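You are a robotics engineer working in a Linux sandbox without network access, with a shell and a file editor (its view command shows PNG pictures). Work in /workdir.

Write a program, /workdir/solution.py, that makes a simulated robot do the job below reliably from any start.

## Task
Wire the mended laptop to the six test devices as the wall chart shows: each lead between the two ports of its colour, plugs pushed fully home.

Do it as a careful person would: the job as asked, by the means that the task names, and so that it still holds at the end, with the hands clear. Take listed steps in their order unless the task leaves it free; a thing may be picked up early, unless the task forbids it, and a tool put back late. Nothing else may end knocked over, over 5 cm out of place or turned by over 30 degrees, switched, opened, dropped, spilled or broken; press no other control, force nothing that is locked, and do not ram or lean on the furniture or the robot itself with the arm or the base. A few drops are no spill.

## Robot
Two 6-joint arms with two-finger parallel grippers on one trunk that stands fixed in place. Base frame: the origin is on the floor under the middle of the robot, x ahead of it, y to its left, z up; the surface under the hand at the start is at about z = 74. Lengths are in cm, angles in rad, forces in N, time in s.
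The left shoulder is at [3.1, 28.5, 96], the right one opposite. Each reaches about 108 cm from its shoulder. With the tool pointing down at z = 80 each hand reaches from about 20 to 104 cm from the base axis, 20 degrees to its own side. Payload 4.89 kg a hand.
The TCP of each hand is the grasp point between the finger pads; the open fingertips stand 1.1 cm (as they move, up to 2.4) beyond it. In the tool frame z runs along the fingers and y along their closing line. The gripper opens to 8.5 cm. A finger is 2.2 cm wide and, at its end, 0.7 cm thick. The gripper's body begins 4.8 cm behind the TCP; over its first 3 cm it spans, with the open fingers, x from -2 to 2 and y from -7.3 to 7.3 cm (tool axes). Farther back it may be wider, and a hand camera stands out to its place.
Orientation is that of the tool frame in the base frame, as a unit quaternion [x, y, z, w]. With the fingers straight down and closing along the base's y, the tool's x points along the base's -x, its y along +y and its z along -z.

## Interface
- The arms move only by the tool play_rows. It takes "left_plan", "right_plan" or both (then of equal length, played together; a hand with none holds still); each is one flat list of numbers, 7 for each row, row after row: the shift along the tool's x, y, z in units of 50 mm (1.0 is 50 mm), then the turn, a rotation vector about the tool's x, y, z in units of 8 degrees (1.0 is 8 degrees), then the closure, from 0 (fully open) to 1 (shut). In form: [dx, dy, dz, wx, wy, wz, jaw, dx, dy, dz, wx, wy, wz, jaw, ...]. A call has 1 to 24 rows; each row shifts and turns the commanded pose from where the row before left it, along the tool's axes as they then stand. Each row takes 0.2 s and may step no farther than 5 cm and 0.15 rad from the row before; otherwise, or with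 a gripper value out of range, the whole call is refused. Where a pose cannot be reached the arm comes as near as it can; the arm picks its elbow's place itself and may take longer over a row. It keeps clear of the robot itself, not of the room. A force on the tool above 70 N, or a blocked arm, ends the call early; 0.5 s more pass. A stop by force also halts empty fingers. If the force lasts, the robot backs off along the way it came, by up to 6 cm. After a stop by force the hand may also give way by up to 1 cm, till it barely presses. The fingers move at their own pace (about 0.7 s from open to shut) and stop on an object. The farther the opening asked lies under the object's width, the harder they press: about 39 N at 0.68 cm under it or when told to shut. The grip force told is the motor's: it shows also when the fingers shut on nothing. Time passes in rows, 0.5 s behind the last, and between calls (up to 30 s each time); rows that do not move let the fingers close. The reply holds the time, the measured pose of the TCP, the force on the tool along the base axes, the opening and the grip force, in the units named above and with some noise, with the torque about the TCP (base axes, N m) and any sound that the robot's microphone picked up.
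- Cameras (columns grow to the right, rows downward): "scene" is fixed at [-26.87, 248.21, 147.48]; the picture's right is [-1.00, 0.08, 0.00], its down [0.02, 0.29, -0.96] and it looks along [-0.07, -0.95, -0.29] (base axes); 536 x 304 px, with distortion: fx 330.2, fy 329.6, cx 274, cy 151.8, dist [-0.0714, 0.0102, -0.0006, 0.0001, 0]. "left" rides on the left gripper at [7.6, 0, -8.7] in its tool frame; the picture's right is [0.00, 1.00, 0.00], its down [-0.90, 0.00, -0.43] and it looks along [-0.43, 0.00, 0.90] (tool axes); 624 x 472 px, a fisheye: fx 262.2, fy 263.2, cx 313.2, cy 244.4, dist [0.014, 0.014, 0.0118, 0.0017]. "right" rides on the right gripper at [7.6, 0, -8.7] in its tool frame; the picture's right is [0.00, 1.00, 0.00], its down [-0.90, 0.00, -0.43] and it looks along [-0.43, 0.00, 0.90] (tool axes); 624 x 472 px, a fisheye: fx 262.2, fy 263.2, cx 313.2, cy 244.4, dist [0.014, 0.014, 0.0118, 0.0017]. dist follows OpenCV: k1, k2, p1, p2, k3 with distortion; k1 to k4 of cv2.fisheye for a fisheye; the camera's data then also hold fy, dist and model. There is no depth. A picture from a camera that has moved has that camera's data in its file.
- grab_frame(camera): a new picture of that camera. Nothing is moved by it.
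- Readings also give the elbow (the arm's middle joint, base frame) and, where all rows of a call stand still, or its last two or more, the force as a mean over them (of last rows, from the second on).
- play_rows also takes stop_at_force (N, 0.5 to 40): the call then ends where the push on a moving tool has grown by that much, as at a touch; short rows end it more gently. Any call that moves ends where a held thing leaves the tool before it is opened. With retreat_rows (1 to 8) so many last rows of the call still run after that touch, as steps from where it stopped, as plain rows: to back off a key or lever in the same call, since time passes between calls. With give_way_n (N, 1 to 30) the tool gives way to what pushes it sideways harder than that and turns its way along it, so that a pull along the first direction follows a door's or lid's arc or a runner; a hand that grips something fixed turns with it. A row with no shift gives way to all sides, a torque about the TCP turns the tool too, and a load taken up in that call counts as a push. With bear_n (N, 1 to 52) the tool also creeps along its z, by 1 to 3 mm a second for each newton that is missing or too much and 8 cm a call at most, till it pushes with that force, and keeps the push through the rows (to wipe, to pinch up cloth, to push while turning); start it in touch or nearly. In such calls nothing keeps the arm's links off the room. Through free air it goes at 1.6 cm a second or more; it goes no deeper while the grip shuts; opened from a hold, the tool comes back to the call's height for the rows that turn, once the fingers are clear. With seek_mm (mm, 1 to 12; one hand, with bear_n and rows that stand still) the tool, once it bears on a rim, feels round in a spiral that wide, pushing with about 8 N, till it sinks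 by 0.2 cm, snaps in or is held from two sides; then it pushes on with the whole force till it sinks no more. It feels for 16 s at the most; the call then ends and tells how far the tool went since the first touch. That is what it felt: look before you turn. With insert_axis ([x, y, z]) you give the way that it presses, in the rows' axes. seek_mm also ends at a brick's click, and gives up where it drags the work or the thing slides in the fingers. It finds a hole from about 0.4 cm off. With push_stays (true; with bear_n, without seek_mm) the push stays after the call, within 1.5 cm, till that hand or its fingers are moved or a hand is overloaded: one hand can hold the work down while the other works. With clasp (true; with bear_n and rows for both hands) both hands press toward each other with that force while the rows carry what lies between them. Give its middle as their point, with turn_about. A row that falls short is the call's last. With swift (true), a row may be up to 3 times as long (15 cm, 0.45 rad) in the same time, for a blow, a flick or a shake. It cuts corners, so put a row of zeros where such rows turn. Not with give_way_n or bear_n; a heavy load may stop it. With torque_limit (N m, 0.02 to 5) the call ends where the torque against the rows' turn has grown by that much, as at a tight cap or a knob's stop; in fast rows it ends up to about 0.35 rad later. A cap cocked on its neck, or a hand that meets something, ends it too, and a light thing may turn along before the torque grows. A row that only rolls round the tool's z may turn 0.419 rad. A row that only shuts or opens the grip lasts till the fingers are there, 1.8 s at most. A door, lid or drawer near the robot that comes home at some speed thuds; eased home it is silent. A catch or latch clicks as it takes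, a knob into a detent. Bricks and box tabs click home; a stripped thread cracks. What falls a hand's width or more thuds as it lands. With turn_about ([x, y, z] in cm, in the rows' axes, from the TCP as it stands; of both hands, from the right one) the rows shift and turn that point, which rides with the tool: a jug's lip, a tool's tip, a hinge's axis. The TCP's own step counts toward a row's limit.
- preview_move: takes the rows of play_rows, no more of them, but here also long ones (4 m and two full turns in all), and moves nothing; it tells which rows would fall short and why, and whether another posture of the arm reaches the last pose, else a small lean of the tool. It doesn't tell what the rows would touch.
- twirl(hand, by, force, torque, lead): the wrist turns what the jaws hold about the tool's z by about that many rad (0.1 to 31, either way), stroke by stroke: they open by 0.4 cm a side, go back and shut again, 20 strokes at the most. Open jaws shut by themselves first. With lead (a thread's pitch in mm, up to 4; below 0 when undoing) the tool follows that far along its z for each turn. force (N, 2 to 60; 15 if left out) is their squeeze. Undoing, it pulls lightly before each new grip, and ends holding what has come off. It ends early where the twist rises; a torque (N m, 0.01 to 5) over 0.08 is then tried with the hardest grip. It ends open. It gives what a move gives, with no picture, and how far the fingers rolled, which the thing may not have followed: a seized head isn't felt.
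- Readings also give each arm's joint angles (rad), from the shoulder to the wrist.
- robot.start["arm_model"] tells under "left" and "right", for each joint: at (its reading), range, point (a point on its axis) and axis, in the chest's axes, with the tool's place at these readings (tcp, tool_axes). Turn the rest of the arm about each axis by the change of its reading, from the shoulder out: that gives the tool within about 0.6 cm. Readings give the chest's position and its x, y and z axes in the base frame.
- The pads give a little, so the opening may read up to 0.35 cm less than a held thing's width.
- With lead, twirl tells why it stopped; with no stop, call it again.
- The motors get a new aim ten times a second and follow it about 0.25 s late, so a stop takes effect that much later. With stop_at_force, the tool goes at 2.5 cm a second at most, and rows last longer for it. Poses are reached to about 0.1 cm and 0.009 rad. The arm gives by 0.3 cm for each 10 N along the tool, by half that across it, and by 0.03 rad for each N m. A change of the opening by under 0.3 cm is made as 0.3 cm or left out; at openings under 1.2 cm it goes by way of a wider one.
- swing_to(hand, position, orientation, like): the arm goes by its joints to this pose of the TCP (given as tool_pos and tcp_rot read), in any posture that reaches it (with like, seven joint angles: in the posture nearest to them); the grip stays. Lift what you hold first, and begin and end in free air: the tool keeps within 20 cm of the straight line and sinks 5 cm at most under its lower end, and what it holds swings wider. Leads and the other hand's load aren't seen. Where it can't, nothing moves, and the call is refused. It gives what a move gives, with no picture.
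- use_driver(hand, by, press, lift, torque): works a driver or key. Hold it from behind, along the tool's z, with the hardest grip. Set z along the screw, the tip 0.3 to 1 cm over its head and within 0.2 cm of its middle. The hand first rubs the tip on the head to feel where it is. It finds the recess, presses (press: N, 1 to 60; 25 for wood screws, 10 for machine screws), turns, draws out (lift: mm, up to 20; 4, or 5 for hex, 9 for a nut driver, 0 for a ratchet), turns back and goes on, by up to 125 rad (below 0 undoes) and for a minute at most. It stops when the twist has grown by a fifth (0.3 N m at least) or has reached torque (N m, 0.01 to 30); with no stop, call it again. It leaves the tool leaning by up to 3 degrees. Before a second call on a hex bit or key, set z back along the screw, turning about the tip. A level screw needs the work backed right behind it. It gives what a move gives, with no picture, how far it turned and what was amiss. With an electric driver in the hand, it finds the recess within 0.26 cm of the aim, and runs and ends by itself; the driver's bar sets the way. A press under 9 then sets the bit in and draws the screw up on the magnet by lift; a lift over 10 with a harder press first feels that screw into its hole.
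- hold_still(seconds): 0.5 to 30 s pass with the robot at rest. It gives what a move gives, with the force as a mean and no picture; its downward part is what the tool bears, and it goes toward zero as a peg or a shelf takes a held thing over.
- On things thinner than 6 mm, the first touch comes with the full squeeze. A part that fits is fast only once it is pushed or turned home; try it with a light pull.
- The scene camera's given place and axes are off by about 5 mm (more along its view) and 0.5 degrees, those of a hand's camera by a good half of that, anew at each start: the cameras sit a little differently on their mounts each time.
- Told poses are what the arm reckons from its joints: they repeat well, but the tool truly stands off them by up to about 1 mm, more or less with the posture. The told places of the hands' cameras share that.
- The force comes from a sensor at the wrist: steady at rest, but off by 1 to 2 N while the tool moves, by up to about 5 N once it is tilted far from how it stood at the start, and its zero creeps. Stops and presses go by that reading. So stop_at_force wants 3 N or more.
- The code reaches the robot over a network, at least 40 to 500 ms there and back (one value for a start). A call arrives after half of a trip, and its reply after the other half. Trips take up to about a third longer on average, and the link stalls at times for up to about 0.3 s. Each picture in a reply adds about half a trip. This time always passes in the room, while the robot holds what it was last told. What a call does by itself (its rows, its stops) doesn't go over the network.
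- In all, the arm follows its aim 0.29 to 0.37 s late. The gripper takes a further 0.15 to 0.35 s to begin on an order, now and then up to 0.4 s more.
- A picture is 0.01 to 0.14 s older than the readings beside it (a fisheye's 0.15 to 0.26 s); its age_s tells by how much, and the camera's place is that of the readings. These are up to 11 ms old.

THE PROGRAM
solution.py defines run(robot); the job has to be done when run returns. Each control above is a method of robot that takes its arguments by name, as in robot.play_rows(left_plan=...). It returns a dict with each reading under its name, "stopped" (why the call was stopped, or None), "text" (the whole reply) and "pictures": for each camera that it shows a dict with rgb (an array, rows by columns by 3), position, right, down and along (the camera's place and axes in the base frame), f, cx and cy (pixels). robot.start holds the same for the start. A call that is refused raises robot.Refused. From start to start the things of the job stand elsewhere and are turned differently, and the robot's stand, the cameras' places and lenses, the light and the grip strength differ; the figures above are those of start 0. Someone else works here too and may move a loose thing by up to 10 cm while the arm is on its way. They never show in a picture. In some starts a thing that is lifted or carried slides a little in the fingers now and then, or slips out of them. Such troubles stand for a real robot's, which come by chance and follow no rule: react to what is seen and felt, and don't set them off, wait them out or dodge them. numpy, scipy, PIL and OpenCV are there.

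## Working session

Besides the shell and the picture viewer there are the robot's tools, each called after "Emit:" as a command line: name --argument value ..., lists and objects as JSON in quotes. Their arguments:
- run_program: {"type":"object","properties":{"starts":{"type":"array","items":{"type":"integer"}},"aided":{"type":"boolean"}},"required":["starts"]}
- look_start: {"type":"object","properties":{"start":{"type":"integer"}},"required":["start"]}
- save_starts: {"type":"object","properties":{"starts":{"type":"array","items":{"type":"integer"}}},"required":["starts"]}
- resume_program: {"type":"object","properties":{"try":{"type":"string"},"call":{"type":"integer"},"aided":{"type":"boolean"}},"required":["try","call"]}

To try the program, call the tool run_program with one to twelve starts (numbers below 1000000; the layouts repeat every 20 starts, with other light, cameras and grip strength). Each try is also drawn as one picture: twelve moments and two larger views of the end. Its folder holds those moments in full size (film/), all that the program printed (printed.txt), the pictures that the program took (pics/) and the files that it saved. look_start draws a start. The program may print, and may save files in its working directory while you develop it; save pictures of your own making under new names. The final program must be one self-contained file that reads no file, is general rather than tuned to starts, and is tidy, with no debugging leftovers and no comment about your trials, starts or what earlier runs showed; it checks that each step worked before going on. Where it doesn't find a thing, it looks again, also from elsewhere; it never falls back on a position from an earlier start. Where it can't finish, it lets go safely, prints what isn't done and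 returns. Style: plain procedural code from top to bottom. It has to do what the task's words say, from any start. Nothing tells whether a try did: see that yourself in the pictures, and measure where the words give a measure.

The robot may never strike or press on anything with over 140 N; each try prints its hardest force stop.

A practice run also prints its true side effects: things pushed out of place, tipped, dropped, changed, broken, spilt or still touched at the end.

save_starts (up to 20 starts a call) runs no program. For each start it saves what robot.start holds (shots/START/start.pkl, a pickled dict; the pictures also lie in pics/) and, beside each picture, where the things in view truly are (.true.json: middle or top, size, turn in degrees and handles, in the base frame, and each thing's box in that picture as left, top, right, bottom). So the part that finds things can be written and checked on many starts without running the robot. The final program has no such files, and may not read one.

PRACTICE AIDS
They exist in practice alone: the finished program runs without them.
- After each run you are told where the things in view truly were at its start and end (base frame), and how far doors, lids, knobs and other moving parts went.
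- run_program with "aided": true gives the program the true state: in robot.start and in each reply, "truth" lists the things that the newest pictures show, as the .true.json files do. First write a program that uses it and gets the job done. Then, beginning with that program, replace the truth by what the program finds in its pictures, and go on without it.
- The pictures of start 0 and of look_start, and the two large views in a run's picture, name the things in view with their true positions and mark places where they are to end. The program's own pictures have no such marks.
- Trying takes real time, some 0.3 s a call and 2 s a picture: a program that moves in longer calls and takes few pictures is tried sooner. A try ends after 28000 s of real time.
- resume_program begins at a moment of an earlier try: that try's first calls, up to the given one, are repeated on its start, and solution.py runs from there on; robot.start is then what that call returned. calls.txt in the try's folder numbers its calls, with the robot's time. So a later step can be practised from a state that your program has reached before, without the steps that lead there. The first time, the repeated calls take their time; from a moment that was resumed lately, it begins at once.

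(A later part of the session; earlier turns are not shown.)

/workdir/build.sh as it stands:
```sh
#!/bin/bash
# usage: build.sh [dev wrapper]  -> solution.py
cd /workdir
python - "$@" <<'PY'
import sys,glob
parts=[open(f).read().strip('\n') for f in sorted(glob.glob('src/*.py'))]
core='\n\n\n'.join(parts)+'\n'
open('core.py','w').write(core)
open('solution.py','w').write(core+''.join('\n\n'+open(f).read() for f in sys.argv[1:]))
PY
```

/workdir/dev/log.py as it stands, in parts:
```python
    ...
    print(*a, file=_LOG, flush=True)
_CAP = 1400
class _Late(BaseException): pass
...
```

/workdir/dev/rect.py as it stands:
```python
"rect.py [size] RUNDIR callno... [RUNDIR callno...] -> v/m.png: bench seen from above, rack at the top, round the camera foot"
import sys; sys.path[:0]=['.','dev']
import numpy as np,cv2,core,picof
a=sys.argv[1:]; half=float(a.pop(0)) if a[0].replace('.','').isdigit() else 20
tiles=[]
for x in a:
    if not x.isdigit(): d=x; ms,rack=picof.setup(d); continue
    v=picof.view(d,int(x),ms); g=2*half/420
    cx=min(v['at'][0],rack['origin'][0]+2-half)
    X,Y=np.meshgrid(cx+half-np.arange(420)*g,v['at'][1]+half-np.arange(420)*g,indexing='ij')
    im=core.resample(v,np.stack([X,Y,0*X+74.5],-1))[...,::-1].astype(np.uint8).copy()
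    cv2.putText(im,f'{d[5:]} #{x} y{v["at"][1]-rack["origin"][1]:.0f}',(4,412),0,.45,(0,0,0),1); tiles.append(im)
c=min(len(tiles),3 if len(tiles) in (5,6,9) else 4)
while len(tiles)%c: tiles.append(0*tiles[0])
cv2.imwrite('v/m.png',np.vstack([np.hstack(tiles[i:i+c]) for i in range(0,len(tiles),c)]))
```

View /workdir/v/m.png

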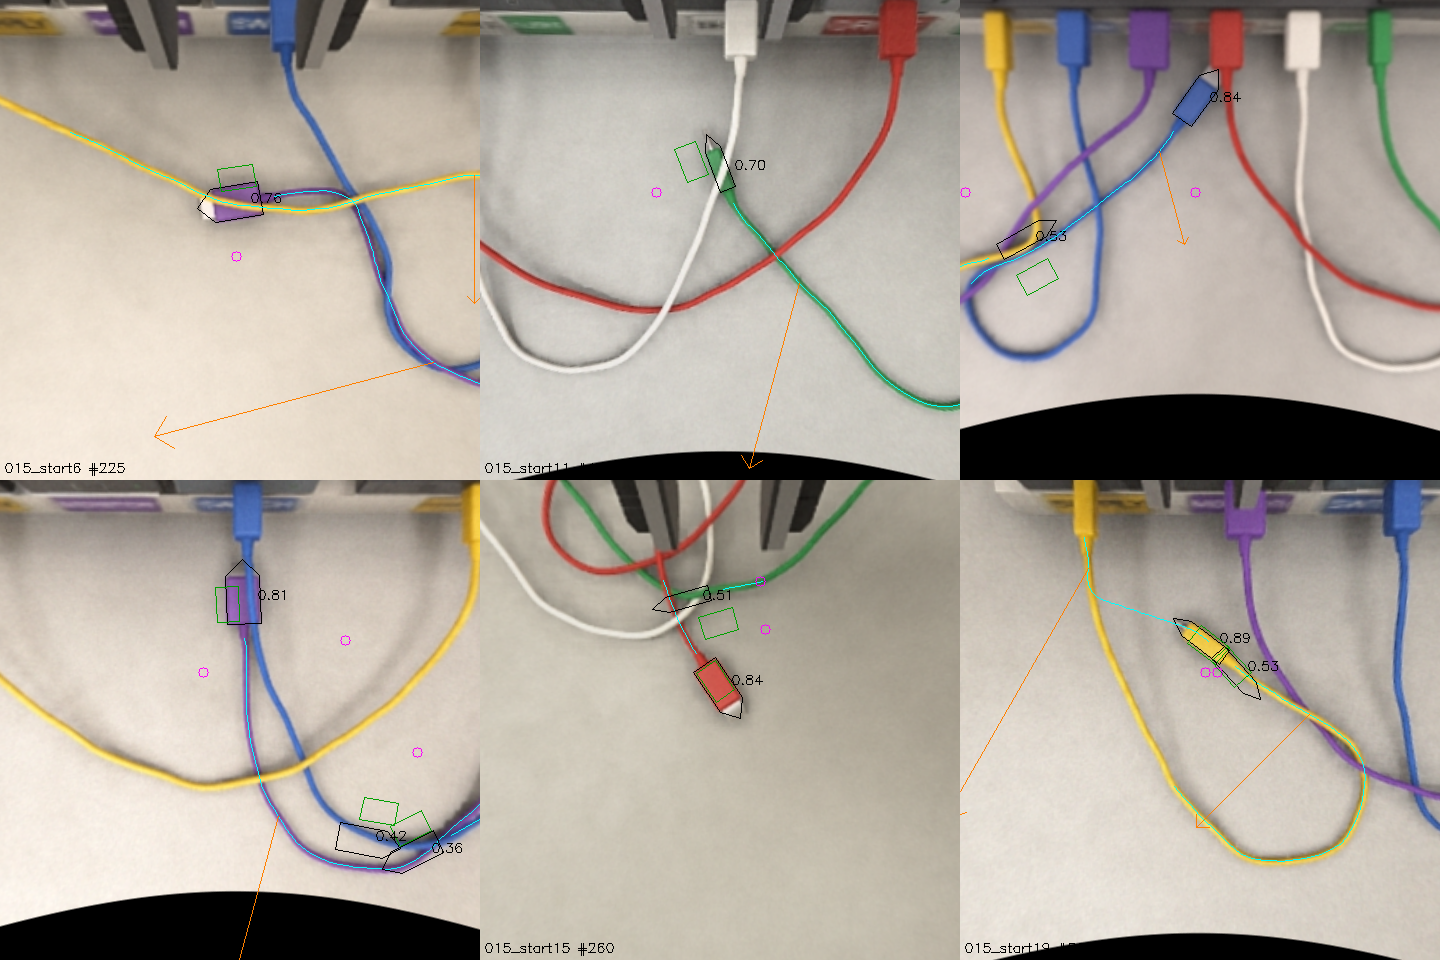

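Emit:
run_program --starts '[6,11]'

```text
start 6: the program ran to its end; ended at 971 s after 413 calls; force stops 0; side effects: none; picture: runs/016_start6/film.png
truly, at the start (base frame, cm): yellow lead middle [60.4, 37.0, 74.3]; yellow plug middle [72.8, 33.2, 74.5], turned -93.0 degrees; yellow plug middle [73.1, 39.8, 74.5], turned -93.0 degrees; blue lead middle [60.9, 12.0, 74.3]; blue plug middle [73.4, 7.6, 74.6], turned -95.0 degrees; blue plug middle [74.0, 14.1, 74.6], turned -95.0 degrees; purple lead middle [56.7, 22.1, 74.3]; purple plug middle [69.1, 18.3, 74.5], turned -92.0 degrees; purple plug middle [69.4, 24.9, 74.5], turned -92.0 degrees; red lead middle [60.7, -17.9, 74.3]; red plug middle [73.0, -13.6, 74.5], turned -85.0 degrees; red plug middle [73.5, -20.1, 74.5], turned -85.0 degrees; white lead middle [54.8, -7.7, 74.3]; white plug middle [66.4, -1.9, 74.5], turned -78.0 degrees; white plug middle [67.8, -8.3, 74.5], turned -78.0 degrees; green lead middle [53.4, -35.0, 74.3]
truly, at the end (base frame, cm): yellow lead middle [66.2, 25.2, 76.4]; yellow plug middle [76.7, 11.0, 78.3], turned -90.0 degrees; yellow plug middle [76.7, 39.5, 78.3], turned -90.0 degrees; blue lead middle [64.8, 15.0, 75.8]; blue plug middle [77.0, 7.0, 78.3], turned -90.0 degrees; blue plug middle [77.0, 23.0, 78.3], turned -90.0 degrees; purple lead middle [66.1, 17.1, 76.3]; purple plug middle [76.7, 3.0, 78.3], turned -90.0 degrees; purple plug middle [76.7, 31.2, 78.3], turned -90.0 degrees; red lead middle [66.1, -15.1, 76.3]; red plug middle [76.7, -1.0, 78.3], turned -90.0 degrees; red plug middle [76.7, -29.2, 78.3], turned -90.0 degrees; white lead middle [64.7, -13.1, 75.8]; white plug middle [76.7, -5.0, 78.3], turned -90.0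 degrees; white plug middle [76.7, -21.0, 78.3], turned -90.0 degrees; green lead middle [66.3, -23.3, 76.3]

start 11: the program ran to its end; ended at 994 s after 424 calls; force stops 0; side effects: none; picture: runs/016_start11/film.png
truly, at the start (base frame, cm): yellow lead middle [55.0, 30.1, 74.3]; yellow plug middle [67.9, 31.7, 74.5], turned -68.0 degrees; yellow plug middle [65.4, 37.9, 74.5], turned -68.0 degrees; blue lead middle [54.4, 4.7, 74.3]; blue plug middle [65.7, -2.0, 74.6], turned -106.0 degrees; blue plug middle [67.6, 4.4, 74.6], turned -106.0 degrees; purple lead middle [48.9, 11.4, 74.4]; purple plug middle [61.5, 13.2, 74.6], turned -64.0 degrees; purple plug middle [59.4, 19.6, 74.5], turned -65.0 degrees; red lead middle [45.5, -21.3, 74.3]; red plug middle [58.2, -18.1, 74.5], turned -91.0 degrees; red plug middle [58.1, -24.7, 74.5], turned -91.0 degrees; white lead middle [55.3, -12.9, 74.3]; white plug middle [67.6, -10.1, 74.5], turned -85.0 degrees; white plug middle [68.2, -16.7, 74.5], turned -85.0 degrees; green lead middle [52.7, -31.4, 74.3]
truly, at the end (base frame, cm): yellow lead middle [61.2, 20.2, 76.4]; yellow plug middle [71.7, 6.0, 78.3], turned -90.0 degrees; yellow plug middle [71.7, 34.5, 78.3], turned -90.0 degrees; blue lead middle [59.8, 10.0, 75.8]; blue plug middle [72.0, 2.0, 78.3], turned -90.0 degrees; blue plug middle [72.0, 18.0, 78.3], turned -90.0 degrees; purple lead middle [61.1, 12.1, 76.4]; purple plug middle [71.7, -2.0, 78.3], turned -90.0 degrees; purple plug middle [71.7, 26.2, 78.3], turned -90.0 degrees; red lead middle [61.1, -20.1, 76.4]; red plug middle [71.7, -6.0, 78.3], turned -90.0 degrees; red plug middle [71.7, -34.2, 78.3], turned -90.0 degrees; white lead middle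 [59.7, -17.1, 75.9]; white plug middle [71.7, -10.0, 78.3], turned -90.0 degrees; white plug middle [71.7, -26.0, 78.3], turned -90.0 degrees; green lead middle [61.3, -29.0, 76.3]
```

```bash
cd /workdir && cp -r src v/src_ctx5a && python dev/story.py runs/016_*
```

```text
016_start11 t=994.2 | gre>-38 | gre>lane | red>-30 | yel>lane views2#94 | yel>38 | pur>30 | red>lane views2#153 | whi>-22 | pur>lane | blu>22 | whi>-6 | blu>6 (-0.14,-1.8°#240) | red>-2 | gre>-10 hard | pur>2 | yel>10 **
016_start6 t=970.8 | gre>-38 | gre>lane | red>-30 | yel>38 | yel>lane | pur>30 views2#129 | red>lane views2#145 | whi>-22 | pur>lane | blu>22 views2#202 | whi>-6 | blu>6 | red>-2 | gre>-10 | pur>2 hard | yel>10 **
```

View /workdir/runs/016_start6/film.png

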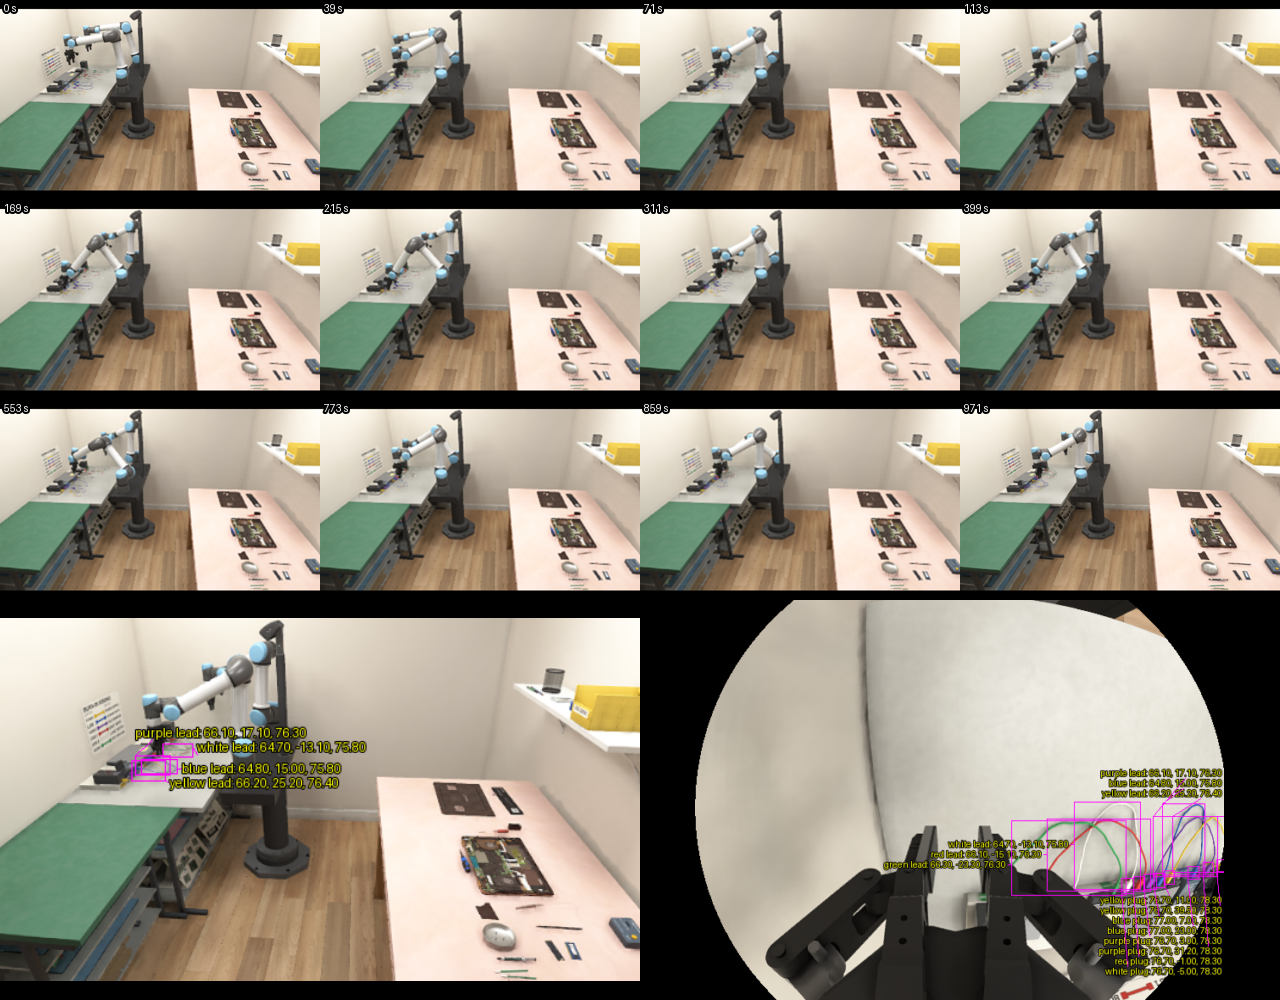

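```bash
cd /workdir && sed -i 's/^_CAP = 1400/_CAP = 2000/' dev/log.py && ./build.sh dev/log.py && grep -n "_CAP =" solution.py
```

```text
1152:_CAP = 2000
```

Emit:
run_program --starts '[15,17,18,1,5,8,13,19,2]'

```text
start 15: the program ran to its end; ended at 1028 s after 487 calls; force stops 0; side effects: none; picture: runs/017_start15/film.png
truly, at the start (base frame, cm): yellow lead middle [58.1, 25.8, 74.3]; yellow plug middle [70.4, 21.5, 74.5], turned -94.0 degrees; yellow plug middle [70.9, 28.1, 74.5], turned -94.0 degrees; blue lead middle [56.1, 2.8, 74.3]; blue plug middle [65.4, -5.8, 74.6], turned -115.0 degrees; blue plug middle [68.5, -1.6, 74.6], turned -125.0 degrees; purple lead middle [57.8, 14.8, 74.3]; purple plug middle [70.2, 10.6, 74.5], turned -93.0 degrees; purple plug middle [70.5, 17.2, 74.5], turned -93.0 degrees; red lead middle [55.3, -31.3, 74.4]; red plug middle [66.1, -23.8, 74.5], turned -70.0 degrees; red plug middle [68.2, -30.1, 74.5], turned -73.0 degrees; white lead middle [59.2, -11.8, 74.3]; white plug middle [71.9, -9.5, 74.5], turned -90.0 degrees; white plug middle [71.5, -16.0, 74.5], turned -95.0 degrees; green lead middle [58.9, -40.9, 74.4]
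truly, at the end (base frame, cm): yellow lead middle [66.2, 15.2, 76.4]; yellow plug middle [76.7, 1.0, 78.3], turned -90.0 degrees; yellow plug middle [76.7, 29.5, 78.3], turned -90.0 degrees; blue lead middle [64.8, 5.0, 75.8]; blue plug middle [77.0, -3.0, 78.3], turned -90.0 degrees; blue plug middle [77.0, 13.0, 78.3], turned -90.0 degrees; purple lead middle [66.1, 7.1, 76.3]; purple plug middle [76.7, -7.0, 78.3], turned -90.0 degrees; purple plug middle [76.7, 21.2, 78.3], turned -90.0 degrees; red lead middle [66.2, -25.6, 76.6]; red plug middle [76.7, -11.0, 78.3], turned -90.0 degrees; red plug middle [76.7, -39.2, 78.3], turned -90.0 degrees; white lead middle [64.7, -23.1, 75.9]; white plug middle [76.7, -15.0, 78.3], turned -90.0 degrees; white plug middle [76.7, -31.0, 78.3], turned -90.0 degrees; green lead middle [66.3, -33.3, 76.2]

start 17: the program ran to its end; ended at 1055 s after 450 calls; force stops 0; side effects: none; picture: runs/017_start17/film.png
truly, at the start (base frame, cm): yellow lead middle [50.0, 34.1, 74.3]; yellow plug middle [62.1, 29.4, 74.5], turned -97.0 degrees; yellow plug middle [62.9, 35.9, 74.5], turned -97.0 degrees; blue lead middle [55.4, 11.1, 74.4]; blue plug middle [66.8, 4.2, 74.6], turned -107.0 degrees; blue plug middle [68.4, 10.6, 74.6], turned -106.0 degrees; purple lead middle [56.8, 21.4, 74.4]; purple plug middle [69.4, 18.5, 74.5], turned -89.0 degrees; purple plug middle [69.2, 25.1, 74.5], turned -88.0 degrees; red lead middle [56.1, -23.8, 74.3]; red plug middle [65.4, -14.7, 74.5], turned -60.0 degrees; red plug middle [68.7, -20.4, 74.5], turned -60.0 degrees; white lead middle [55.8, -2.1, 74.3]; white plug middle [68.8, -1.7, 74.5], turned -103.0 degrees; white plug middle [67.4,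 -8.1, 74.5], turned -103.0 degrees; green lead middle [57.2, -36.5, 74.3]
truly, at the end (base frame, cm): yellow lead middle [66.2, 25.2, 76.3]; yellow plug middle [76.7, 11.0, 78.3], turned -90.0 degrees; yellow plug middle [76.7, 39.5, 78.3], turned -90.0 degrees; blue lead middle [64.9, 15.6, 75.8]; blue plug middle [77.0, 7.0, 78.3], turned -90.0 degrees; blue plug middle [77.0, 23.0, 78.3], turned -90.0 degrees; purple lead middle [66.2, 17.1, 76.2]; purple plug middle [76.7, 3.0, 78.3], turned -90.0 degrees; purple plug middle [76.7, 31.2, 78.3], turned -90.0 degrees; red lead middle [66.1, -15.2, 76.4]; red plug middle [76.7, -1.0, 78.3], turned -90.0 degrees; red plug middle [76.7, -29.2, 78.3], turned -90.0 degrees; white lead middle [64.7, -13.1, 75.9]; white plug middle [76.7, -5.0, 78.3], turned -90.0 degrees; white plug middle [76.7, -21.0, 78.3], turned -90.0 degrees; green lead middle [66.3, -23.3, 76.4]

start 18: the program ran to its end; ended at 924 s after 416 calls; force stops 0; side effects: none; picture: runs/017_start18/film.png
truly, at the start (base frame, cm): yellow lead middle [48.0, 20.9, 74.4]; yellow plug middle [60.5, 17.2, 74.5], turned -93.0 degrees; yellow plug middle [60.7, 24.0, 74.5], turned -91.0 degrees; blue lead middle [55.1, 1.0, 74.3]; blue plug middle [68.2, 0.0, 74.6], turned -80.0 degrees; blue plug middle [67.1, 6.5, 74.6], turned -80.0 degrees; purple lead middle [54.6, 14.7, 74.3]; purple plug middle [67.2, 11.4, 74.5], turned -90.0 degrees; purple plug middle [67.2, 18.1, 74.5], turned -94.0 degrees; red lead middle [43.7, -16.1, 74.4]; red plug middle [55.8, -10.5, 74.5], turned -80.0 degrees; red plug middle [56.6, -18.1, 74.5], turned -83.0 degrees; white lead middle [51.4, -9.2, 74.3]; white plug middle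 [64.8, -6.9, 74.5], turned -93.0 degrees; white plug middle [63.1, -13.5, 74.5], turned -92.0 degrees; green lead middle [52.8, -27.7, 74.3]
truly, at the end (base frame, cm): yellow lead middle [61.2, 20.2, 76.4]; yellow plug middle [71.7, 6.0, 78.3], turned -90.0 degrees; yellow plug middle [71.7, 34.5, 78.3], turned -90.0 degrees; blue lead middle [59.8, 10.0, 75.8]; blue plug middle [72.0, 2.0, 78.3], turned -90.0 degrees; blue plug middle [72.0, 18.0, 78.3], turned -90.0 degrees; purple lead middle [61.1, 12.1, 76.3]; purple plug middle [71.7, -2.0, 78.3], turned -90.0 degrees; purple plug middle [71.7, 26.2, 78.3], turned -90.0 degrees; red lead middle [61.1, -20.1, 76.3]; red plug middle [71.7, -6.0, 78.2], turned -90.0 degrees; red plug middle [71.7, -34.2, 78.3], turned -90.0 degrees; white lead middle [59.7, -18.1, 75.8]; white plug middle [71.7, -10.0, 78.3], turned -90.0 degrees; white plug middle [71.7, -26.0, 78.3], turned -90.0 degrees; green lead middle [61.3, -28.3, 76.4]

start 1: the program ran to its end; ended at 2000 s after 905 calls; force stops 0; side effects: red lead a is still touched; pressed on wallx- with the arm or base; picture: runs/017_start1/film.png
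truly, at the start (base frame, cm): yellow lead middle [42.0, 21.8, 74.4]; yellow plug middle [54.1, 16.8, 74.5], turned -99.0 degrees; yellow plug middle [54.9, 23.3, 74.5], turned -98.0 degrees; blue lead middle [55.1, -1.7, 74.3]; blue plug middle [68.3, -2.3, 74.6], turned -78.0 degrees; blue plug middle [66.9, 4.2, 74.6], turned -78.0 degrees; purple lead middle [50.1, 18.0, 74.3]; purple plug middle [61.8, 12.4, 74.5], turned -101.0 degrees; purple plug middle [63.1, 18.8, 74.5], turned -101.0 degrees; red lead middle [44.0, -14.8, 74.3]; red plug middle [56.4, -10.6, 74.5], turned -86.0 degrees; red plug middle [56.8, -17.2, 74.5], turned -86.0 degrees; white lead middle [52.9, -14.5, 74.7]; white plug middle [65.5, -11.9, 74.5], turned -92.0 degrees; white plug middle [65.3, -18.5, 74.5], turned -92.0 degrees; green lead middle [52.4, -33.4, 74.3]
truly, at the end (base frame, cm): yellow lead middle [61.2, 20.2, 76.4]; yellow plug middle [71.7, 6.0, 78.3], turned -90.0 degrees; yellow plug middle [71.7, 34.5, 78.3], turned -90.0 degrees; blue lead middle [59.8, 10.0, 75.8]; blue plug middle [72.0, 2.0, 78.3], turned -90.0 degrees; blue plug middle [72.0, 18.0, 78.3], turned -90.0 degrees; purple lead middle [61.2, 12.1, 76.3]; purple plug middle [71.7, -2.0, 78.3], turned -90.0 degrees; purple plug middle [71.7, 26.2, 78.3], turned -90.0 degrees; red lead middle [56.8, -29.1, 75.5]; red plug middle [62.1, -29.3, 74.8], turned -97.0 degrees; red plug middle [71.7, -34.2, 78.2], turned -91.0 degrees; white lead middle [59.9, -19.8, 76.3]; white plug middle [71.7, -10.0, 78.3], turned -90.0 degrees; white plug middle [71.7, -26.0, 78.3], turned -90.0 degrees; green lead middle [61.2, -28.8, 76.7]
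dev time cap

start 5: the program ran to its end; ended at 1146 s after 487 calls; force stops 0; side effects: none; picture: runs/017_start5/film.png
truly, at the start (base frame, cm): yellow lead middle [57.0, 11.7, 74.4]; yellow plug middle [69.7, 15.0, 74.6], turned -62.0 degrees; yellow plug middle [66.3, 20.5, 74.6], turned -62.0 degrees; blue lead middle [65.1, -2.1, 74.5]; blue plug middle [78.1, -3.3, 74.6], turned -81.0 degrees; blue plug middle [77.1, 3.3, 74.6], turned -81.0 degrees; purple lead middle [60.2, 13.3, 74.4]; purple plug middle [68.7, 3.4, 74.5], turned -124.0 degrees; purple plug middle [72.4, 8.9, 74.5], turned -125.0 degrees; red lead middle [62.5, -36.4, 74.3]; red plug middle [72.7, -28.3, 74.5], turned -66.0 degrees; red plug middle [75.4, -34.3, 74.5], turned -66.0 degrees; white lead middle [59.0, -12.9, 74.3]; white plug middle [71.9, -14.8, 74.5], turned -113.0 degrees; white plug middle [69.3, -20.9, 74.5], turned -113.0 degrees; green lead middle [53.7, -42.6, 74.4]
truly, at the end (base frame, cm): yellow lead middle [75.9, 8.3, 77.4]; yellow plug middle [81.7, -4.0, 78.4], turned -90.0 degrees; yellow plug middle [81.7, 24.5, 78.3], turned -89.0 degrees; blue lead middle [70.1, -0.4, 75.6]; blue plug middle [82.0, -8.0, 78.3], turned -90.0 degrees; blue plug middle [82.0, 8.0, 78.3], turned -90.0 degrees; purple lead middle [73.4, 1.2, 76.7]; purple plug middle [81.7, -12.0, 78.3], turned -90.0 degrees; purple plug middle [81.7, 16.2, 78.2], turned -90.0 degrees; red lead middle [71.1, -30.1, 76.4]; red plug middle [81.7, -16.0, 78.3], turned -90.0 degrees; red plug middle [81.7, -44.2, 78.3], turned -90.0 degrees; white lead middle [69.7, -28.1, 75.8]; white plug middle [81.7, -20.0, 78.3], turned -90.0 degrees; white plug middle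 [81.7, -36.0, 78.3], turned -90.0 degrees; green lead middle [71.3, -38.3, 76.4]

start 8: the program ran to its end; ended at 2001 s after 911 calls; force stops 0; side effects: pressed on wallx- with the arm or base; picture: runs/017_start8/film.png
truly, at the start (base frame, cm): yellow lead middle [50.6, 22.0, 74.4]; yellow plug middle [63.4, 19.9, 74.5], turned -85.0 degrees; yellow plug middle [62.8, 26.5, 74.5], turned -85.0 degrees; blue lead middle [56.2, 7.0, 74.4]; blue plug middle [68.7, 3.3, 74.6], turned -92.0 degrees; blue plug middle [69.3, 9.7, 74.6], turned -89.0 degrees; purple lead middle [59.5, 20.5, 74.3]; purple plug middle [72.4, 19.0, 74.5], turned -82.0 degrees; purple plug middle [71.5, 25.5, 74.5], turned -82.0 degrees; red lead middle [55.7, -22.0, 74.3]; red plug middle [68.3, -18.9, 74.5], turned -90.0 degrees; red plug middle [68.1, -25.4, 74.5], turned -93.0 degrees; white lead middle [58.3, -2.3, 74.4]; white plug middle [70.7, -4.2, 74.5], turned -117.0 degrees; white plug middle [68.9, -10.8, 74.5], turned -114.0 degrees; green lead middle [54.6, -35.8, 74.4]
truly, at the end (base frame, cm): yellow lead middle [66.2, 25.3, 76.3]; yellow plug middle [76.7, 11.0, 78.3], turned -90.0 degrees; yellow plug middle [76.7, 39.5, 78.3], turned -90.0 degrees; blue lead middle [64.9, 13.8, 76.1]; blue plug middle [77.0, 7.0, 78.3], turned -90.0 degrees; blue plug middle [77.0, 23.0, 78.3], turned -90.0 degrees; purple lead middle [66.1, 17.1, 76.6]; purple plug middle [76.7, 3.0, 78.3], turned -90.0 degrees; purple plug middle [76.7, 31.2, 78.3], turned -90.0 degrees; red lead middle [66.2, -15.2, 76.1]; red plug middle [76.7, -1.0, 78.3], turned -90.0 degrees; red plug middle [76.7, -29.2, 78.3], turned -90.0 degrees; white lead middle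 [66.7, -6.1, 76.1]; white plug middle [76.3, 6.6, 75.7], turned -90.0 degrees; white plug middle [76.7, -21.0, 78.3], turned -90.0 degrees; green lead middle [67.2, -23.3, 77.5]
dev time cap

start 13: the program ran to its end; ended at 2002 s after 1177 calls; force stops 0; side effects: pressed on wallx- with the arm or base; picture: runs/017_start13/film.png
truly, at the start (base frame, cm): yellow lead middle [52.5, 36.0, 74.3]; yellow plug middle [62.9, 28.1, 74.5], turned -113.0 degrees; yellow plug middle [65.4, 34.2, 74.5], turned -113.0 degrees; blue lead middle [53.5, 3.0, 74.6]; blue plug middle [67.2, 5.5, 74.7], turned -73.0 degrees; blue plug middle [62.9, 11.6, 74.6], turned -62.0 degrees; purple lead middle [53.4, 19.1, 74.3]; purple plug middle [66.2, 17.1, 74.5], turned -84.0 degrees; purple plug middle [65.6, 23.7, 74.5], turned -84.0 degrees; red lead middle [52.5, -18.1, 74.3]; red plug middle [65.1, -15.0, 74.5], turned -91.0 degrees; red plug middle [65.0, -21.6, 74.5], turned -91.0 degrees; white lead middle [53.7, 0.3, 74.3]; white plug middle [66.9, -0.2, 74.5], turned -111.0 degrees; white plug middle [64.5, -6.5, 74.5], turned -104.0 degrees; green lead middle [54.2, -35.3, 74.3]
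truly, at the end (base frame, cm): yellow lead middle [61.3, 25.3, 76.2]; yellow plug middle [71.7, 11.0, 78.3], turned -90.0 degrees; yellow plug middle [71.7, 39.5, 78.3], turned -90.0 degrees; blue lead middle [65.1, 7.8, 75.8]; blue plug middle [72.0, 9.1, 74.7], turned -16.0 degrees; blue plug middle [72.0, 23.0, 78.3], turned -90.0 degrees; purple lead middle [61.2, 17.1, 76.1]; purple plug middle [71.7, 3.0, 78.3], turned -90.0 degrees; purple plug middle [71.7, 31.2, 78.3], turned -90.0 degrees; red lead middle [61.2, -15.1, 76.1]; red plug middle [71.7, -1.0, 78.3], turned -90.0 degrees; red plug middle [71.7, -29.2, 78.3], turned -90.0 degrees; white lead middle [64.4, -3.7, 75.6]; white plug middle [71.7, 1.7, 74.5], turned -155.0 degrees; white plug middle [71.7, -21.0, 78.3], turned -90.0 degrees; green lead middle [61.3, -23.3, 76.1]
dev time cap

start 19: the program ran to its end; ended at 2001 s after 1146 calls; force stops 0; side effects: none; picture: runs/017_start19/film.png
truly, at the start (base frame, cm): yellow lead middle [57.4, 31.1, 74.4]; yellow plug middle [70.2, 28.7, 74.6], turned -86.0 degrees; yellow plug middle [69.8, 35.3, 74.5], turned -86.0 degrees; blue lead middle [59.6, 10.8, 74.3]; blue plug middle [71.0, 4.2, 74.6], turned -106.0 degrees; blue plug middle [72.8, 10.5, 74.6], turned -106.0 degrees; purple lead middle [60.4, 23.3, 74.4]; purple plug middle [70.7, 15.4, 74.5], turned -113.0 degrees; purple plug middle [73.3, 21.5, 74.5], turned -113.0 degrees; red lead middle [56.9, -18.6, 74.3]; red plug middle [69.6, -19.6, 74.5], turned -105.0 degrees; red plug middle [68.0, -25.9, 74.5], turned -110.0 degrees; white lead middle [54.6, -8.5, 74.4]; white plug middle [67.8, -6.8, 74.5], turned -94.0 degrees; white plug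 middle [66.4, -13.1, 74.5], turned -97.0 degrees; green lead middle [50.2, -37.4, 74.3]
truly, at the end (base frame, cm): yellow lead middle [64.5, 27.2, 75.7]; yellow plug middle [75.1, 27.8, 74.8], turned -71.0 degrees; yellow plug middle [76.7, 34.5, 78.3], turned -90.0 degrees; blue lead middle [64.7, 10.1, 76.0]; blue plug middle [77.0, 2.0, 78.3], turned -90.0 degrees; blue plug middle [77.0, 18.0, 78.3], turned -90.0 degrees; purple lead middle [66.2, 12.8, 76.4]; purple plug middle [76.7, -2.0, 78.3], turned -90.0 degrees; purple plug middle [76.7, 26.2, 78.3], turned -90.0 degrees; red lead middle [66.1, -20.1, 76.4]; red plug middle [76.7, -6.0, 78.3], turned -90.0 degrees; red plug middle [76.7, -34.2, 78.3], turned -90.0 degrees; white lead middle [64.7, -18.0, 75.8]; white plug middle [76.7, -10.0, 78.3], turned -90.0 degrees; white plug middle [76.7, -26.0, 78.3], turned -90.0 degrees; green lead middle [66.3, -28.2, 76.4]
dev time cap

start 2: the program ran to its end; ended at 1089 s after 461 calls; force stops 0; side effects: none; picture: runs/017_start2/film.png
truly, at the start (base frame, cm): yellow lead middle [59.0, 22.7, 74.3]; yellow plug middle [70.6, 16.9, 74.5], turned -102.0 degrees; yellow plug middle [72.0, 23.3, 74.5], turned -102.0 degrees; blue lead middle [60.5, -0.3, 74.3]; blue plug middle [72.5, -5.7, 74.6], turned -100.0 degrees; blue plug middle [73.7, 0.8, 74.6], turned -100.0 degrees; purple lead middle [52.8, 6.5, 74.4]; purple plug middle [64.7, 1.2, 74.5], turned -100.0 degrees; purple plug middle [65.8, 7.7, 74.5], turned -99.0 degrees; red lead middle [60.6, -37.3, 74.3]; red plug middle [73.2, -34.0, 74.5], turned -93.0 degrees; red plug middle [72.8, -40.6, 74.5], turned -93.0 degrees; white lead middle [58.0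, -20.9, 74.3]; white plug middle [69.5, -14.9, 74.5], turned -77.0 degrees; white plug middle [71.0, -21.3, 74.5], turned -77.0 degrees; green lead middle [51.6, -40.3, 74.3]
truly, at the end (base frame, cm): yellow lead middle [66.2, 10.2, 76.4]; yellow plug middle [76.7, -4.0, 78.3], turned -90.0 degrees; yellow plug middle [76.7, 24.5, 78.3], turned -90.0 degrees; blue lead middle [64.8, 0.0, 75.9]; blue plug middle [77.0, -8.0, 78.3], turned -90.0 degrees; blue plug middle [77.0, 8.0, 78.3], turned -90.0 degrees; purple lead middle [66.1, 2.1, 76.4]; purple plug middle [76.7, -12.0, 78.3], turned -90.0 degrees; purple plug middle [76.7, 16.2, 78.3], turned -90.0 degrees; red lead middle [66.3, -30.7, 76.3]; red plug middle [76.7, -16.0, 78.3], turned -90.0 degrees; red plug middle [76.7, -44.2, 78.2], turned -90.0 degrees; white lead middle [64.7, -28.1, 75.8]; white plug middle [76.7, -20.0, 78.3], turned -90.0 degrees; white plug middle [76.7, -36.0, 78.3], turned -90.0 degrees; green lead middle [66.3, -38.2, 76.3]
```

```bash
cd /workdir && python dev/story.py runs/017_start{15,17,18,5,2}; echo; python dev/story.py runs/017_start{1,8,13,19} | cut -c1-1800
```

```text
017_start15 t=1027.6 | gre>-38 hard | gre>lane | red>-30 | yel>38 | yel>lane | pur>30 STOP#143[stopped in row 17 (right hand): the arm] views8#144 | red>lane STOP#171[stopped in row 17 (right hand): the arm] views8#172 | whi>-22 | pur>lane | blu>22 (-0.17,-2.2°#219) hard STOP#245[stopped in row 17 (right hand): the arm] views8#246 | whi>-6 | blu>6 (-0.16,-1.1°#279) STOP#303[stopped in row 17 (right hand): the arm] views8#304 | red>-2 | gre FIND_ENTRY-NONE#325 PULL#325 | gre>-10 | pur>2 hard | yel>10 standoffs[-0.18, -0.19, -0.23]#486 **
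017_start17 t=1055.2 | gre>-38 | red>-30 | yel>38 | yel>lane | pur>30 views2#115 | red>lane views2#131 | whi>-22 | pur>lane | blu>22 (-0.15,-2.5°#178) views2#191 | whi>-6 | blu>6 | red>-2 | gre>-10 | pur FIND_ENTRY-NONE#272 PULL#272 views2#285 | pur>2 UNSEEN#298 SEAT_PLUG-FALSE#298 . . | pur PULL#309 | pur>2 | yel>10 **
017_start18 t=923.6 | gre>-38 | gre>lane | red>-30 | yel>38 | yel>lane . | pur>30 views2#129 | red@61°>lane | whi>-22 | pur>lane | blu>22 (-0.14,-2.0°#190) views2#203 | whi>-6 | blu>6 | red>-2 | gre>-10 | pur>2 | yel>10 **
017_start5 t=1146.2 | gre>-38 | gre>lane | red>-30 | yel>38 | yel>lane | pur>30 | red>lane views2#143 | whi>-22 | pur>lane land0.40 GRIP_PLUG-NONE#165 . | blu>22 | whi>-6 | blu>6 | red>-2 | gre>-10 | pur>2 | yel FIND_ENTRY-NONE#303 PULL#303 land0.53 views2#314 | yel@65° FIND_ENTRY-NONE#316 PULL#316 land0.51 | yel@68° PULL#327 land0.52 | yel@65°>10 land1.10 GRIP_PLUG-NONE#338 | yel@71° PULL#348 land0.43 | yel@64°>10 (0.17,4.5°#370) JAM0.93#370 (0.12,3.7°#380) JAM0.93#380 **
017_start2 t=1088.5 | gre>-38 | gre>lane | red>-30 | yel>38 | yel>lane | pur>30 views2#130 | red>lane views2#146 | whi>-22 | pur>lane | blu>22 (-0.27,-2.5°#193) hard hard hard views2#209 | whi>-6 | blu>6 (-0.22,-2.3°#242) | red>-2 | gre FIND_ENTRY-NONE#274 PULL#274 views2#288 | gre FIND_ENTRY-NONE#290 PULL#290 | gre PULL#303 | gre>-10 | pur>2 | yel>10 **

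017_start1 t=1998.6 | gre>-38 | gre>lane | red>-30 land0.43 GRIP_PLUG-NONE#56 . views2#72 | red>-30 | yel>38 hard | yel>lane | pur>30 | red>lane | whi>-22 views2#183 | pur>lane views2#199 | blu>22 | whi>-6 | blu>6 | red FIND_ENTRY-NONE#261 PULL#261 land0.55 views2#272 | red@-76° FIND_ENTRY-NONE#274 PULL#274 land0.53 | red@-61° FIND_ENTRY-NONE#285 PULL#285 snag STOP#311[stopped in row 17 (right hand): the arm] views8#312 | red>-2 land1.36 GRIP_PLUG-NONE#314 STOP#331[topped in row 17 (right hand): the arm w] views7#334 | red?0.59#336 PULL#336 PULL_FREE-FALSE#336>-2 GRIP_PLUG-NONE#336 views4#355 | red?0.56#357>-2 GRIP_PLUG-NONE#357 views2#372 | red?0.49#374 PULL#374 PULL_FREE-FALSE#374>-2 GRIP_PLUG-NONE#374 | gre>-10 | pur>2 | yel>10 standoffs[0.87, -0.07, -0.09]#475 PRESS_AGAIN-FALSE#475 standoffs[0.86, -0.0, -0.1]#498 STOP#568[stopped in row 17 (right hand): the arm] views8#569 | LOST#571 STOP#584[stopped in row 17 (right hand): the arm] views8#587 | red@107°?0.50#589>-2 land1.58 GRIP_PLUG-NONE#589 snag STOP#608[topped in row 17 (right hand): the arm w] views8#613 | red PULL#615 PULL_FREE-FALSE#615>-2 land0.32 GRIP_PLUG-NONE#615 snag views3#633 | red?0.59#635>-2 land0.44 GRIP_PLUG-NONE#635 snag views2#651 | red@153°?0.59#653 PULL#653 land0.58 views3#666 | red@154°>-2 GRIP_PLUG-NONE#668 snag | red@156° PULL#685 land0.54 standoffs[0.88, -0.03, -0.08]#724 PRESS_AGAIN-FALSE#724 standoffs[0.86, -0.03, -0.06]#747 views3#806 | red>-2 land0.40 GRIP_PLUG-NONE#808 | red?0.59#822 PULL#822 land0.55 views3#835 | red>-2 GRIP_PLUG-NONE#837 | red?0.59#852 PULL#852 land0.57 | red>-2 GRIP_PLUG-NONE#863 . | red>-2 GRIP_PLUG-NONE#881 | red PULL#896 PULL_FREE-FALSE#896>-2 TIME-CAP#896 **dev time cap
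017_start8 t=1997.5 | gre>-38 | gre@75°>lane | red>-30 | yel>38 land0.40 GRIP_PLUG-NONE#76 . views2#92 | yel>38 | yel>lane | pur>30 | red>lane views2#161 | whi>-22 | pur>lane | blu>22 STOP#228[stopped in row 17 (right hand): the arm] views8#229 STOP#242[stopped in row 17 (right hand): the arm] views8#245 STOP#256[stopped in row 17 (right hand): the arm] views8#261 STOP#276[stopped in row 17 (right hand): the arm] views8#277 STOP#290[stopped in row 17 (right hand): the arm] views8#293 STOP#304[stopped in row 17 (right hand): the arm] views8#309 STOP#324[stopped in row 17 (right hand): the arm] views8#325 STOP#338[stopped in row 17 (right hand): the arm] views8#341 STOP#352[stopped in row 17 (right hand): the arm] views8#357 views2#362 | blu>6 | red>-2 | gre>-10 (-0.02,8.2°#414) hard | pur>2 | yel>10 standoffs[-0.08, -0.08, 0.69]#493 PRESS_AGAIN-FALSE#493 standoffs[-0.08, -0.07, 0.68]#518 STOP#583[topped in row 17 (right hand): the arm w] views8#584 STOP#597[topped in row 17 (right hand): the arm w] views8#600 STOP#611[topped in row 17 (right hand): the arm w] views8#616 STOP#631[topped in row 17 (right hand): the arm w] views8#632 STOP#645[topped in row 17 (right hand): the arm w] views8#648 STOP#659[topped in row 17 (right hand): the arm w] views8#664 STOP#679[topped in row 17 (right hand): the arm w] views8#680 STOP#693[topped in row 17 (right hand): the arm w] views8#696 STOP#707[topped in row 17 (right hand): the arm w] views8#712 standoffs[-0.13, -0.05, 0.65]#745 PRESS_AGAIN-FALSE#745 standoffs[-0.14, -0.06, 0.75]#768 STOP#833[topped in row 17 (right hand): the arm w] views8#834 STOP#847[topped in row 17 (right hand): the arm w] views8#850 STOP#861[topped in row 17 (right hand): the arm w] views8#866 STOP#881[topped in row 17 (right hand): the arm w] views8#882 STOP
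017_start13 t=1999.5 | gre>-38 | gre>lane | red>-30 | yel>38 | yel>lane | pur>30 views2#129 | red>lane views2#145 | whi>-22 | pur>lane | blu@66°>22 STOP#212[topped in row 17 (right hand): the arm w] views8#213 STOP#226[topped in row 17 (right hand): the arm w] views8#229 STOP#240[topped in row 17 (right hand): the arm w] views8#245 STOP#260[topped in row 17 (right hand): the arm w] views8#261 STOP#274[topped in row 17 (right hand): the arm w] views8#277 STOP#288[topped in row 17 (right hand): the arm w] views8#293 STOP#308[topped in row 17 (right hand): the arm w] views8#309 STOP#322[topped in row 17 (right hand): the arm w] views8#325 STOP#336[topped in row 17 (right hand): the arm w] views8#341 views8#358 views8#374 views8#390 views8#406 views8#422 views8#438 views8#454 views8#470 views8#486 | red>-2 | gre>-10 | pur>2 | yel>10 standoffs[-0.15, -0.09, 0.67]#594 PRESS_AGAIN-FALSE#594 standoffs[-0.11, -0.04, 0.61]#618 standoffs[-0.15, -0.12, 0.93]#647 PRESS_AGAIN-FALSE#647 standoffs[-0.08, -0.06, 0.91]#670 STOP#690[topped in row 17 (right hand): the arm w] views8#691 STOP#704[topped in row 17 (right hand): the arm w] views8#707 STOP#718[topped in row 17 (right hand): the arm w] views8#723 STOP#738[topped in row 17 (right hand): the arm w] views8#739 STOP#752[topped in row 17 (right hand): the arm w] views8#755 STOP#766[topped in row 17 (right hand): the arm w] views8#771 STOP#786[topped in row 17 (right hand): the arm w] views8#787 STOP#800[topped in row 17 (right hand): the arm w] views8#803 STOP#814[topped in row 17 (right hand): the arm w] views8#819 views8#836 views8#852 views8#868 views8#884 views8#900 views8#916 views8#932 views8#948 views8#964 standoffs[-0.12, -0.01, 0.66]#995 PRESS_AGAIN-FALSE#995 standoffs[-0.11, -0.04, 0.62]#1019 standoffs[-0.06, -0.05, 0.95]#1
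017_start19 t=1997.5 | gre>-38 | gre>lane | red>-30 | yel>38 | pur FIND_ENTRY-NONE#96 PULL#96 views2#109 | pur>30 | red>lane views2#145 | whi>-22 views8#179 | pur>lane views8#207 | blu>22 (-0.18,-1.3°#220) | whi>-6 views8#265 | blu>6 | red>-2 | gre>-10 views8#338 | pur>2 views8#371 | LOST#373 views8#389 | LOST#391 views8#407 | LOST#409 views8#425 | LOST#427 views8#443 | LOST#445 views8#461 | LOST#463 views8#479 | LOST#481 views8#497 | LOST#499 views8#515 | LOST#517 standoffs[0.99, -0.11, -0.17]#594 PRESS_AGAIN-FALSE#594 standoffs[0.91, -0.11, -0.11]#617 views8#641 | LOST#643 views8#659 | yel@-169°?0.50#661 FIND_ENTRY-NONE#661 PULL#661 PULL_FREE-FALSE#661 views8#677 | LOST#679 views8#695 | yel@-169°?0.51#697 FIND_ENTRY-NONE#697 PULL#697 PULL_FREE-FALSE#697 views8#713 | LOST#715 views8#731 | LOST#733 views8#749 | LOST#751 views8#767 | LOST#769 views8#785 | LOST#787 standoffs[0.93, -0.08, -0.15]#865 PRESS_AGAIN-FALSE#865 standoffs[0.98, -0.04, -0.11]#888 views8#912 | LOST#914 views8#930 | LOST#932 views8#948 | LOST#950 views8#966 | LOST#968 views8#984 | LOST#986 views8#1002 | LOST#1004 views8#1020 | LOST#1022 views8#1038 | yel@-169°?0.50#1040 FIND_ENTRY-NONE#1040 PULL#1040 PULL_FREE-FALSE#1040 views8#1056 | LOST#1058 standoffs[0.99, -0.09, -0.18]#1135 PRESS_AGAIN-FALSE#1135 TIME-CAP#1135 **dev time cap
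```

```bash
cd /workdir && grep -B2 -A2 "stopped in row" runs/017_start15/log.txt | head -12 | cut -c1-260; for s in 15 1 8 13; do grep -h "survey_rack" runs/017_start$s/log.txt; grep "stopped in row" runs/017_start$s/log.txt | awk '{print $5,$6,$7,$8}' | sort | uniq -c | sort -rn | head -3; done; rm -f v/m.png; python - <<'E'
import re
for s,lo,hi in ((1,0,340),(8,0,230),(13,0,215),(19,0,215)):
    print(s,[int(m[1]) for l in open(f'/workdir/runs/017_start{s}/log.txt') for m in [re.match(r'\s+#(\d+) pic',l)] if m and lo<int(m[1])<hi])
E
```

```text
  #26 t=40.2 r n=1  p=[ 70.85 -43.93  77.9 ] F=[ 0.7 -0.2  0.4] T=[0.04 0.11 0.02] gap=1.87 
  #27 t=41.5 r n=3 {'stop_at_force': 5} p=[ 70.93 -43.93  77.23] F=[ 0.5 -0.3 -0.1] T=[0.07 0.06 0.  ] gap=1.87 
  #28 t=44.1 r n=11 {'stop_at_force': 3.5} p=[ 70.95 -43.92  76.59] F=[ 0.9 -0.3  0.2] T=[0.07 0.13 0.02] gap=1.87 stopped in row 10 (right hand): FORCE
< come_down 0.05
  #29 t=46.1 r n=2  p=[ 70.96 -43.93  76.6 ] F=[ 0.6 -0.5  0.5] T=[0.06 0.1  0.01] gap=1.01 
--
< see_held held(green,tip=[-3.04  0.    2.74],up=-0.00,pitch=0.1)
   start [-0.48  0.03 -0.02]
  #35 t=61.0 r n=24 {'stop_at_force': 22} p=[ 75.81 -47.54  80.42] F=[ 3.6  0.  -0.7] T=[ 0.06  0.02 -0.01] gap=1.01 stopped in row 20 (right hand): FORCE
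   pressed 22 short 0.18 [ 0.05 -0.03] 0
  #36 t=64.6 r n=15 {'stop_at_force': 32} p=[ 76.07 -47.51  80.43] F=[-3.8 -0.3  0.5] T=[0.16 0.15 0.04] gap=1.01 stopped in row 15 (right hand): FORCE
     HEARD ['heard: snap'] 'snap'
< survey_rack rack([78.25 -9.   74.  ],0.00)
      2 {'stop_at_force': 26} p=[ 75.95
      1 {'stop_at_force': 32} p=[76.06 -6.97
      1 {'stop_at_force': 32} p=[ 76.07
< survey_rack rack([73.25 -4.25 74.  ],0.00)
      2 {'stop_at_force': 5} p=[ 58.07
      2 {'stop_at_force': 26} p=[ 70.9
      2 {'stop_at_force': 26} p=[ 70.85
< survey_rack rack([78.25  1.   74.  ],0.00)
      2 {'stop_at_force': 26} p=[ 75.95
      1 {'stop_at_force': 4} p=[67.8 28.95
      1 {'stop_at_force': 32} p=[75.65 -9.01
< survey_rack rack([73.25  1.   74.  ],0.00)
      2 {'stop_at_force': 26} p=[ 70.94
      2 {'stop_at_force': 26} p=[ 70.87
      1 {'stop_at_force': 3.5} p=[65.62 17.38
1 [2, 3, 7, 10, 14, 17, 21, 23, 34, 40, 42, 54, 56, 70, 72, 74, 85, 92, 94, 105, 113, 115, 127, 129, 140, 147, 149, 161, 163, 174, 181, 183, 185, 197, 199, 201, 212, 219, 221, 232, 239, 241, 252, 259, 261, 270, 272, 274, 283, 285, 298, 300, 302, 304, 306, 308, 310, 312, 314, 322, 324, 326, 328, 330, 332, 334, 336]
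8 [2, 3, 7, 10, 14, 17, 21, 23, 34, 40, 42, 54, 56, 67, 74, 76, 90, 92, 94, 105, 111, 113, 125, 127, 138, 145, 147, 159, 161, 163, 174, 181, 183, 195, 197, 208, 215, 217, 219, 221, 223, 225, 227, 229]
13 [2, 3, 7, 10, 14, 17, 21, 23, 34, 40, 42, 54, 56, 67, 74, 76, 87, 93, 95, 107, 109, 120, 127, 129, 131, 143, 145, 147, 158, 165, 167, 179, 181, 192, 199, 201, 203, 205, 207, 209, 211, 213]
19 [2, 3, 7, 10, 14, 17, 21, 23, 34, 40, 42, 54, 56, 67, 74, 76, 87, 94, 96, 107, 109, 111, 122, 129, 131, 143, 145, 147, 158, 165, 167, 169, 171, 173, 175, 177, 179, 181, 193, 195, 197, 199, 201, 203, 205, 207, 209]
```

```bash
cd /workdir && grep -h -A0 "#14[1-3] t" runs/017_start15/log.txt | cut -c1-300; grep -h "#228 t" runs/017_start8/log.txt | cut -c1-300;  grep -h "#212 t" runs/017_start13/log.txt | cut -c1-300; grep -h "#311 t" runs/017_start1/log.txt | cut -c1-300; python dev/rect.py 22 runs/017_start8 21 145 161 181 215 217 runs/017_start13 21 145 165 199 201 342 || echo FAIL
```

```text
  #141 t=280.7 r n=6  p=[59.56  5.   98.37] F=[0.5 0.  0.8] T=[0.   0.06 0.04] gap=2.59 
--
  #143 t=284.9 r n=17  p=[ 66.2  -55.5   98.62] F=[0.4 0.5 0.7] T=[-0.04  0.05  0.03] gap=2.59 stopped in row 17 (right hand): the arm was blocked (forearm on something outside)
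  #228 t=572.7 r n=17  p=[ 65.71 -42.06  98.35] F=[ 0.7 -0.1  0.1] T=[0.03 0.06 0.03] gap=2.59 stopped in row 17 (right hand): the arm was blocked (forearm on something outside)
  #212 t=455.3 r n=17  p=[ 61.15 -42.35  98.63] F=[-0.5  0.   0.1] T=[-0.01 -0.07  0.03] gap=2.6 stopped in row 17 (right hand): the arm was blocked (forearm on something outside)
  #311 t=756.9 r n=17  p=[ 61.11 -48.54  98.34] F=[1.6 0.4 0.5] T=[-0.06  0.2  -0.01] gap=3.65 stopped in row 17 (right hand): the arm was blocked (forearm on something outside)
FAILTraceback (most recent call last):
  File "/workdir/dev/rect.py", line 8, in <module>
    v=picof.view(d,int(x),ms); g=2*half/420
  File "/workdir/dev/picof.py", line 23, in view
    return core.make_view(load(d,n),ms['left' if 'left' in pic(d,n) else 'right'])
                          ~~~~^^^^^
  File "/workdir/dev/picof.py", line 15, in load
    f=pic(d,n); p=json.load(open(f[:-4]+'.json')); p['rgb']=cv2.imread(f)[...,::-1].copy(); return p
  File "/workdir/dev/picof.py", line 6, in pic
    return fs[calls.index(n)]
              ~~~~~~~~~~~^^^
ValueError: 342 is not in list
```

```bash
cd /workdir && python dev/rect.py 22 runs/017_start8 21 145 161 181 215 217 runs/017_start13 21 145 165 179 199 201 || echo FAIL
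```

```text
(no output)
```

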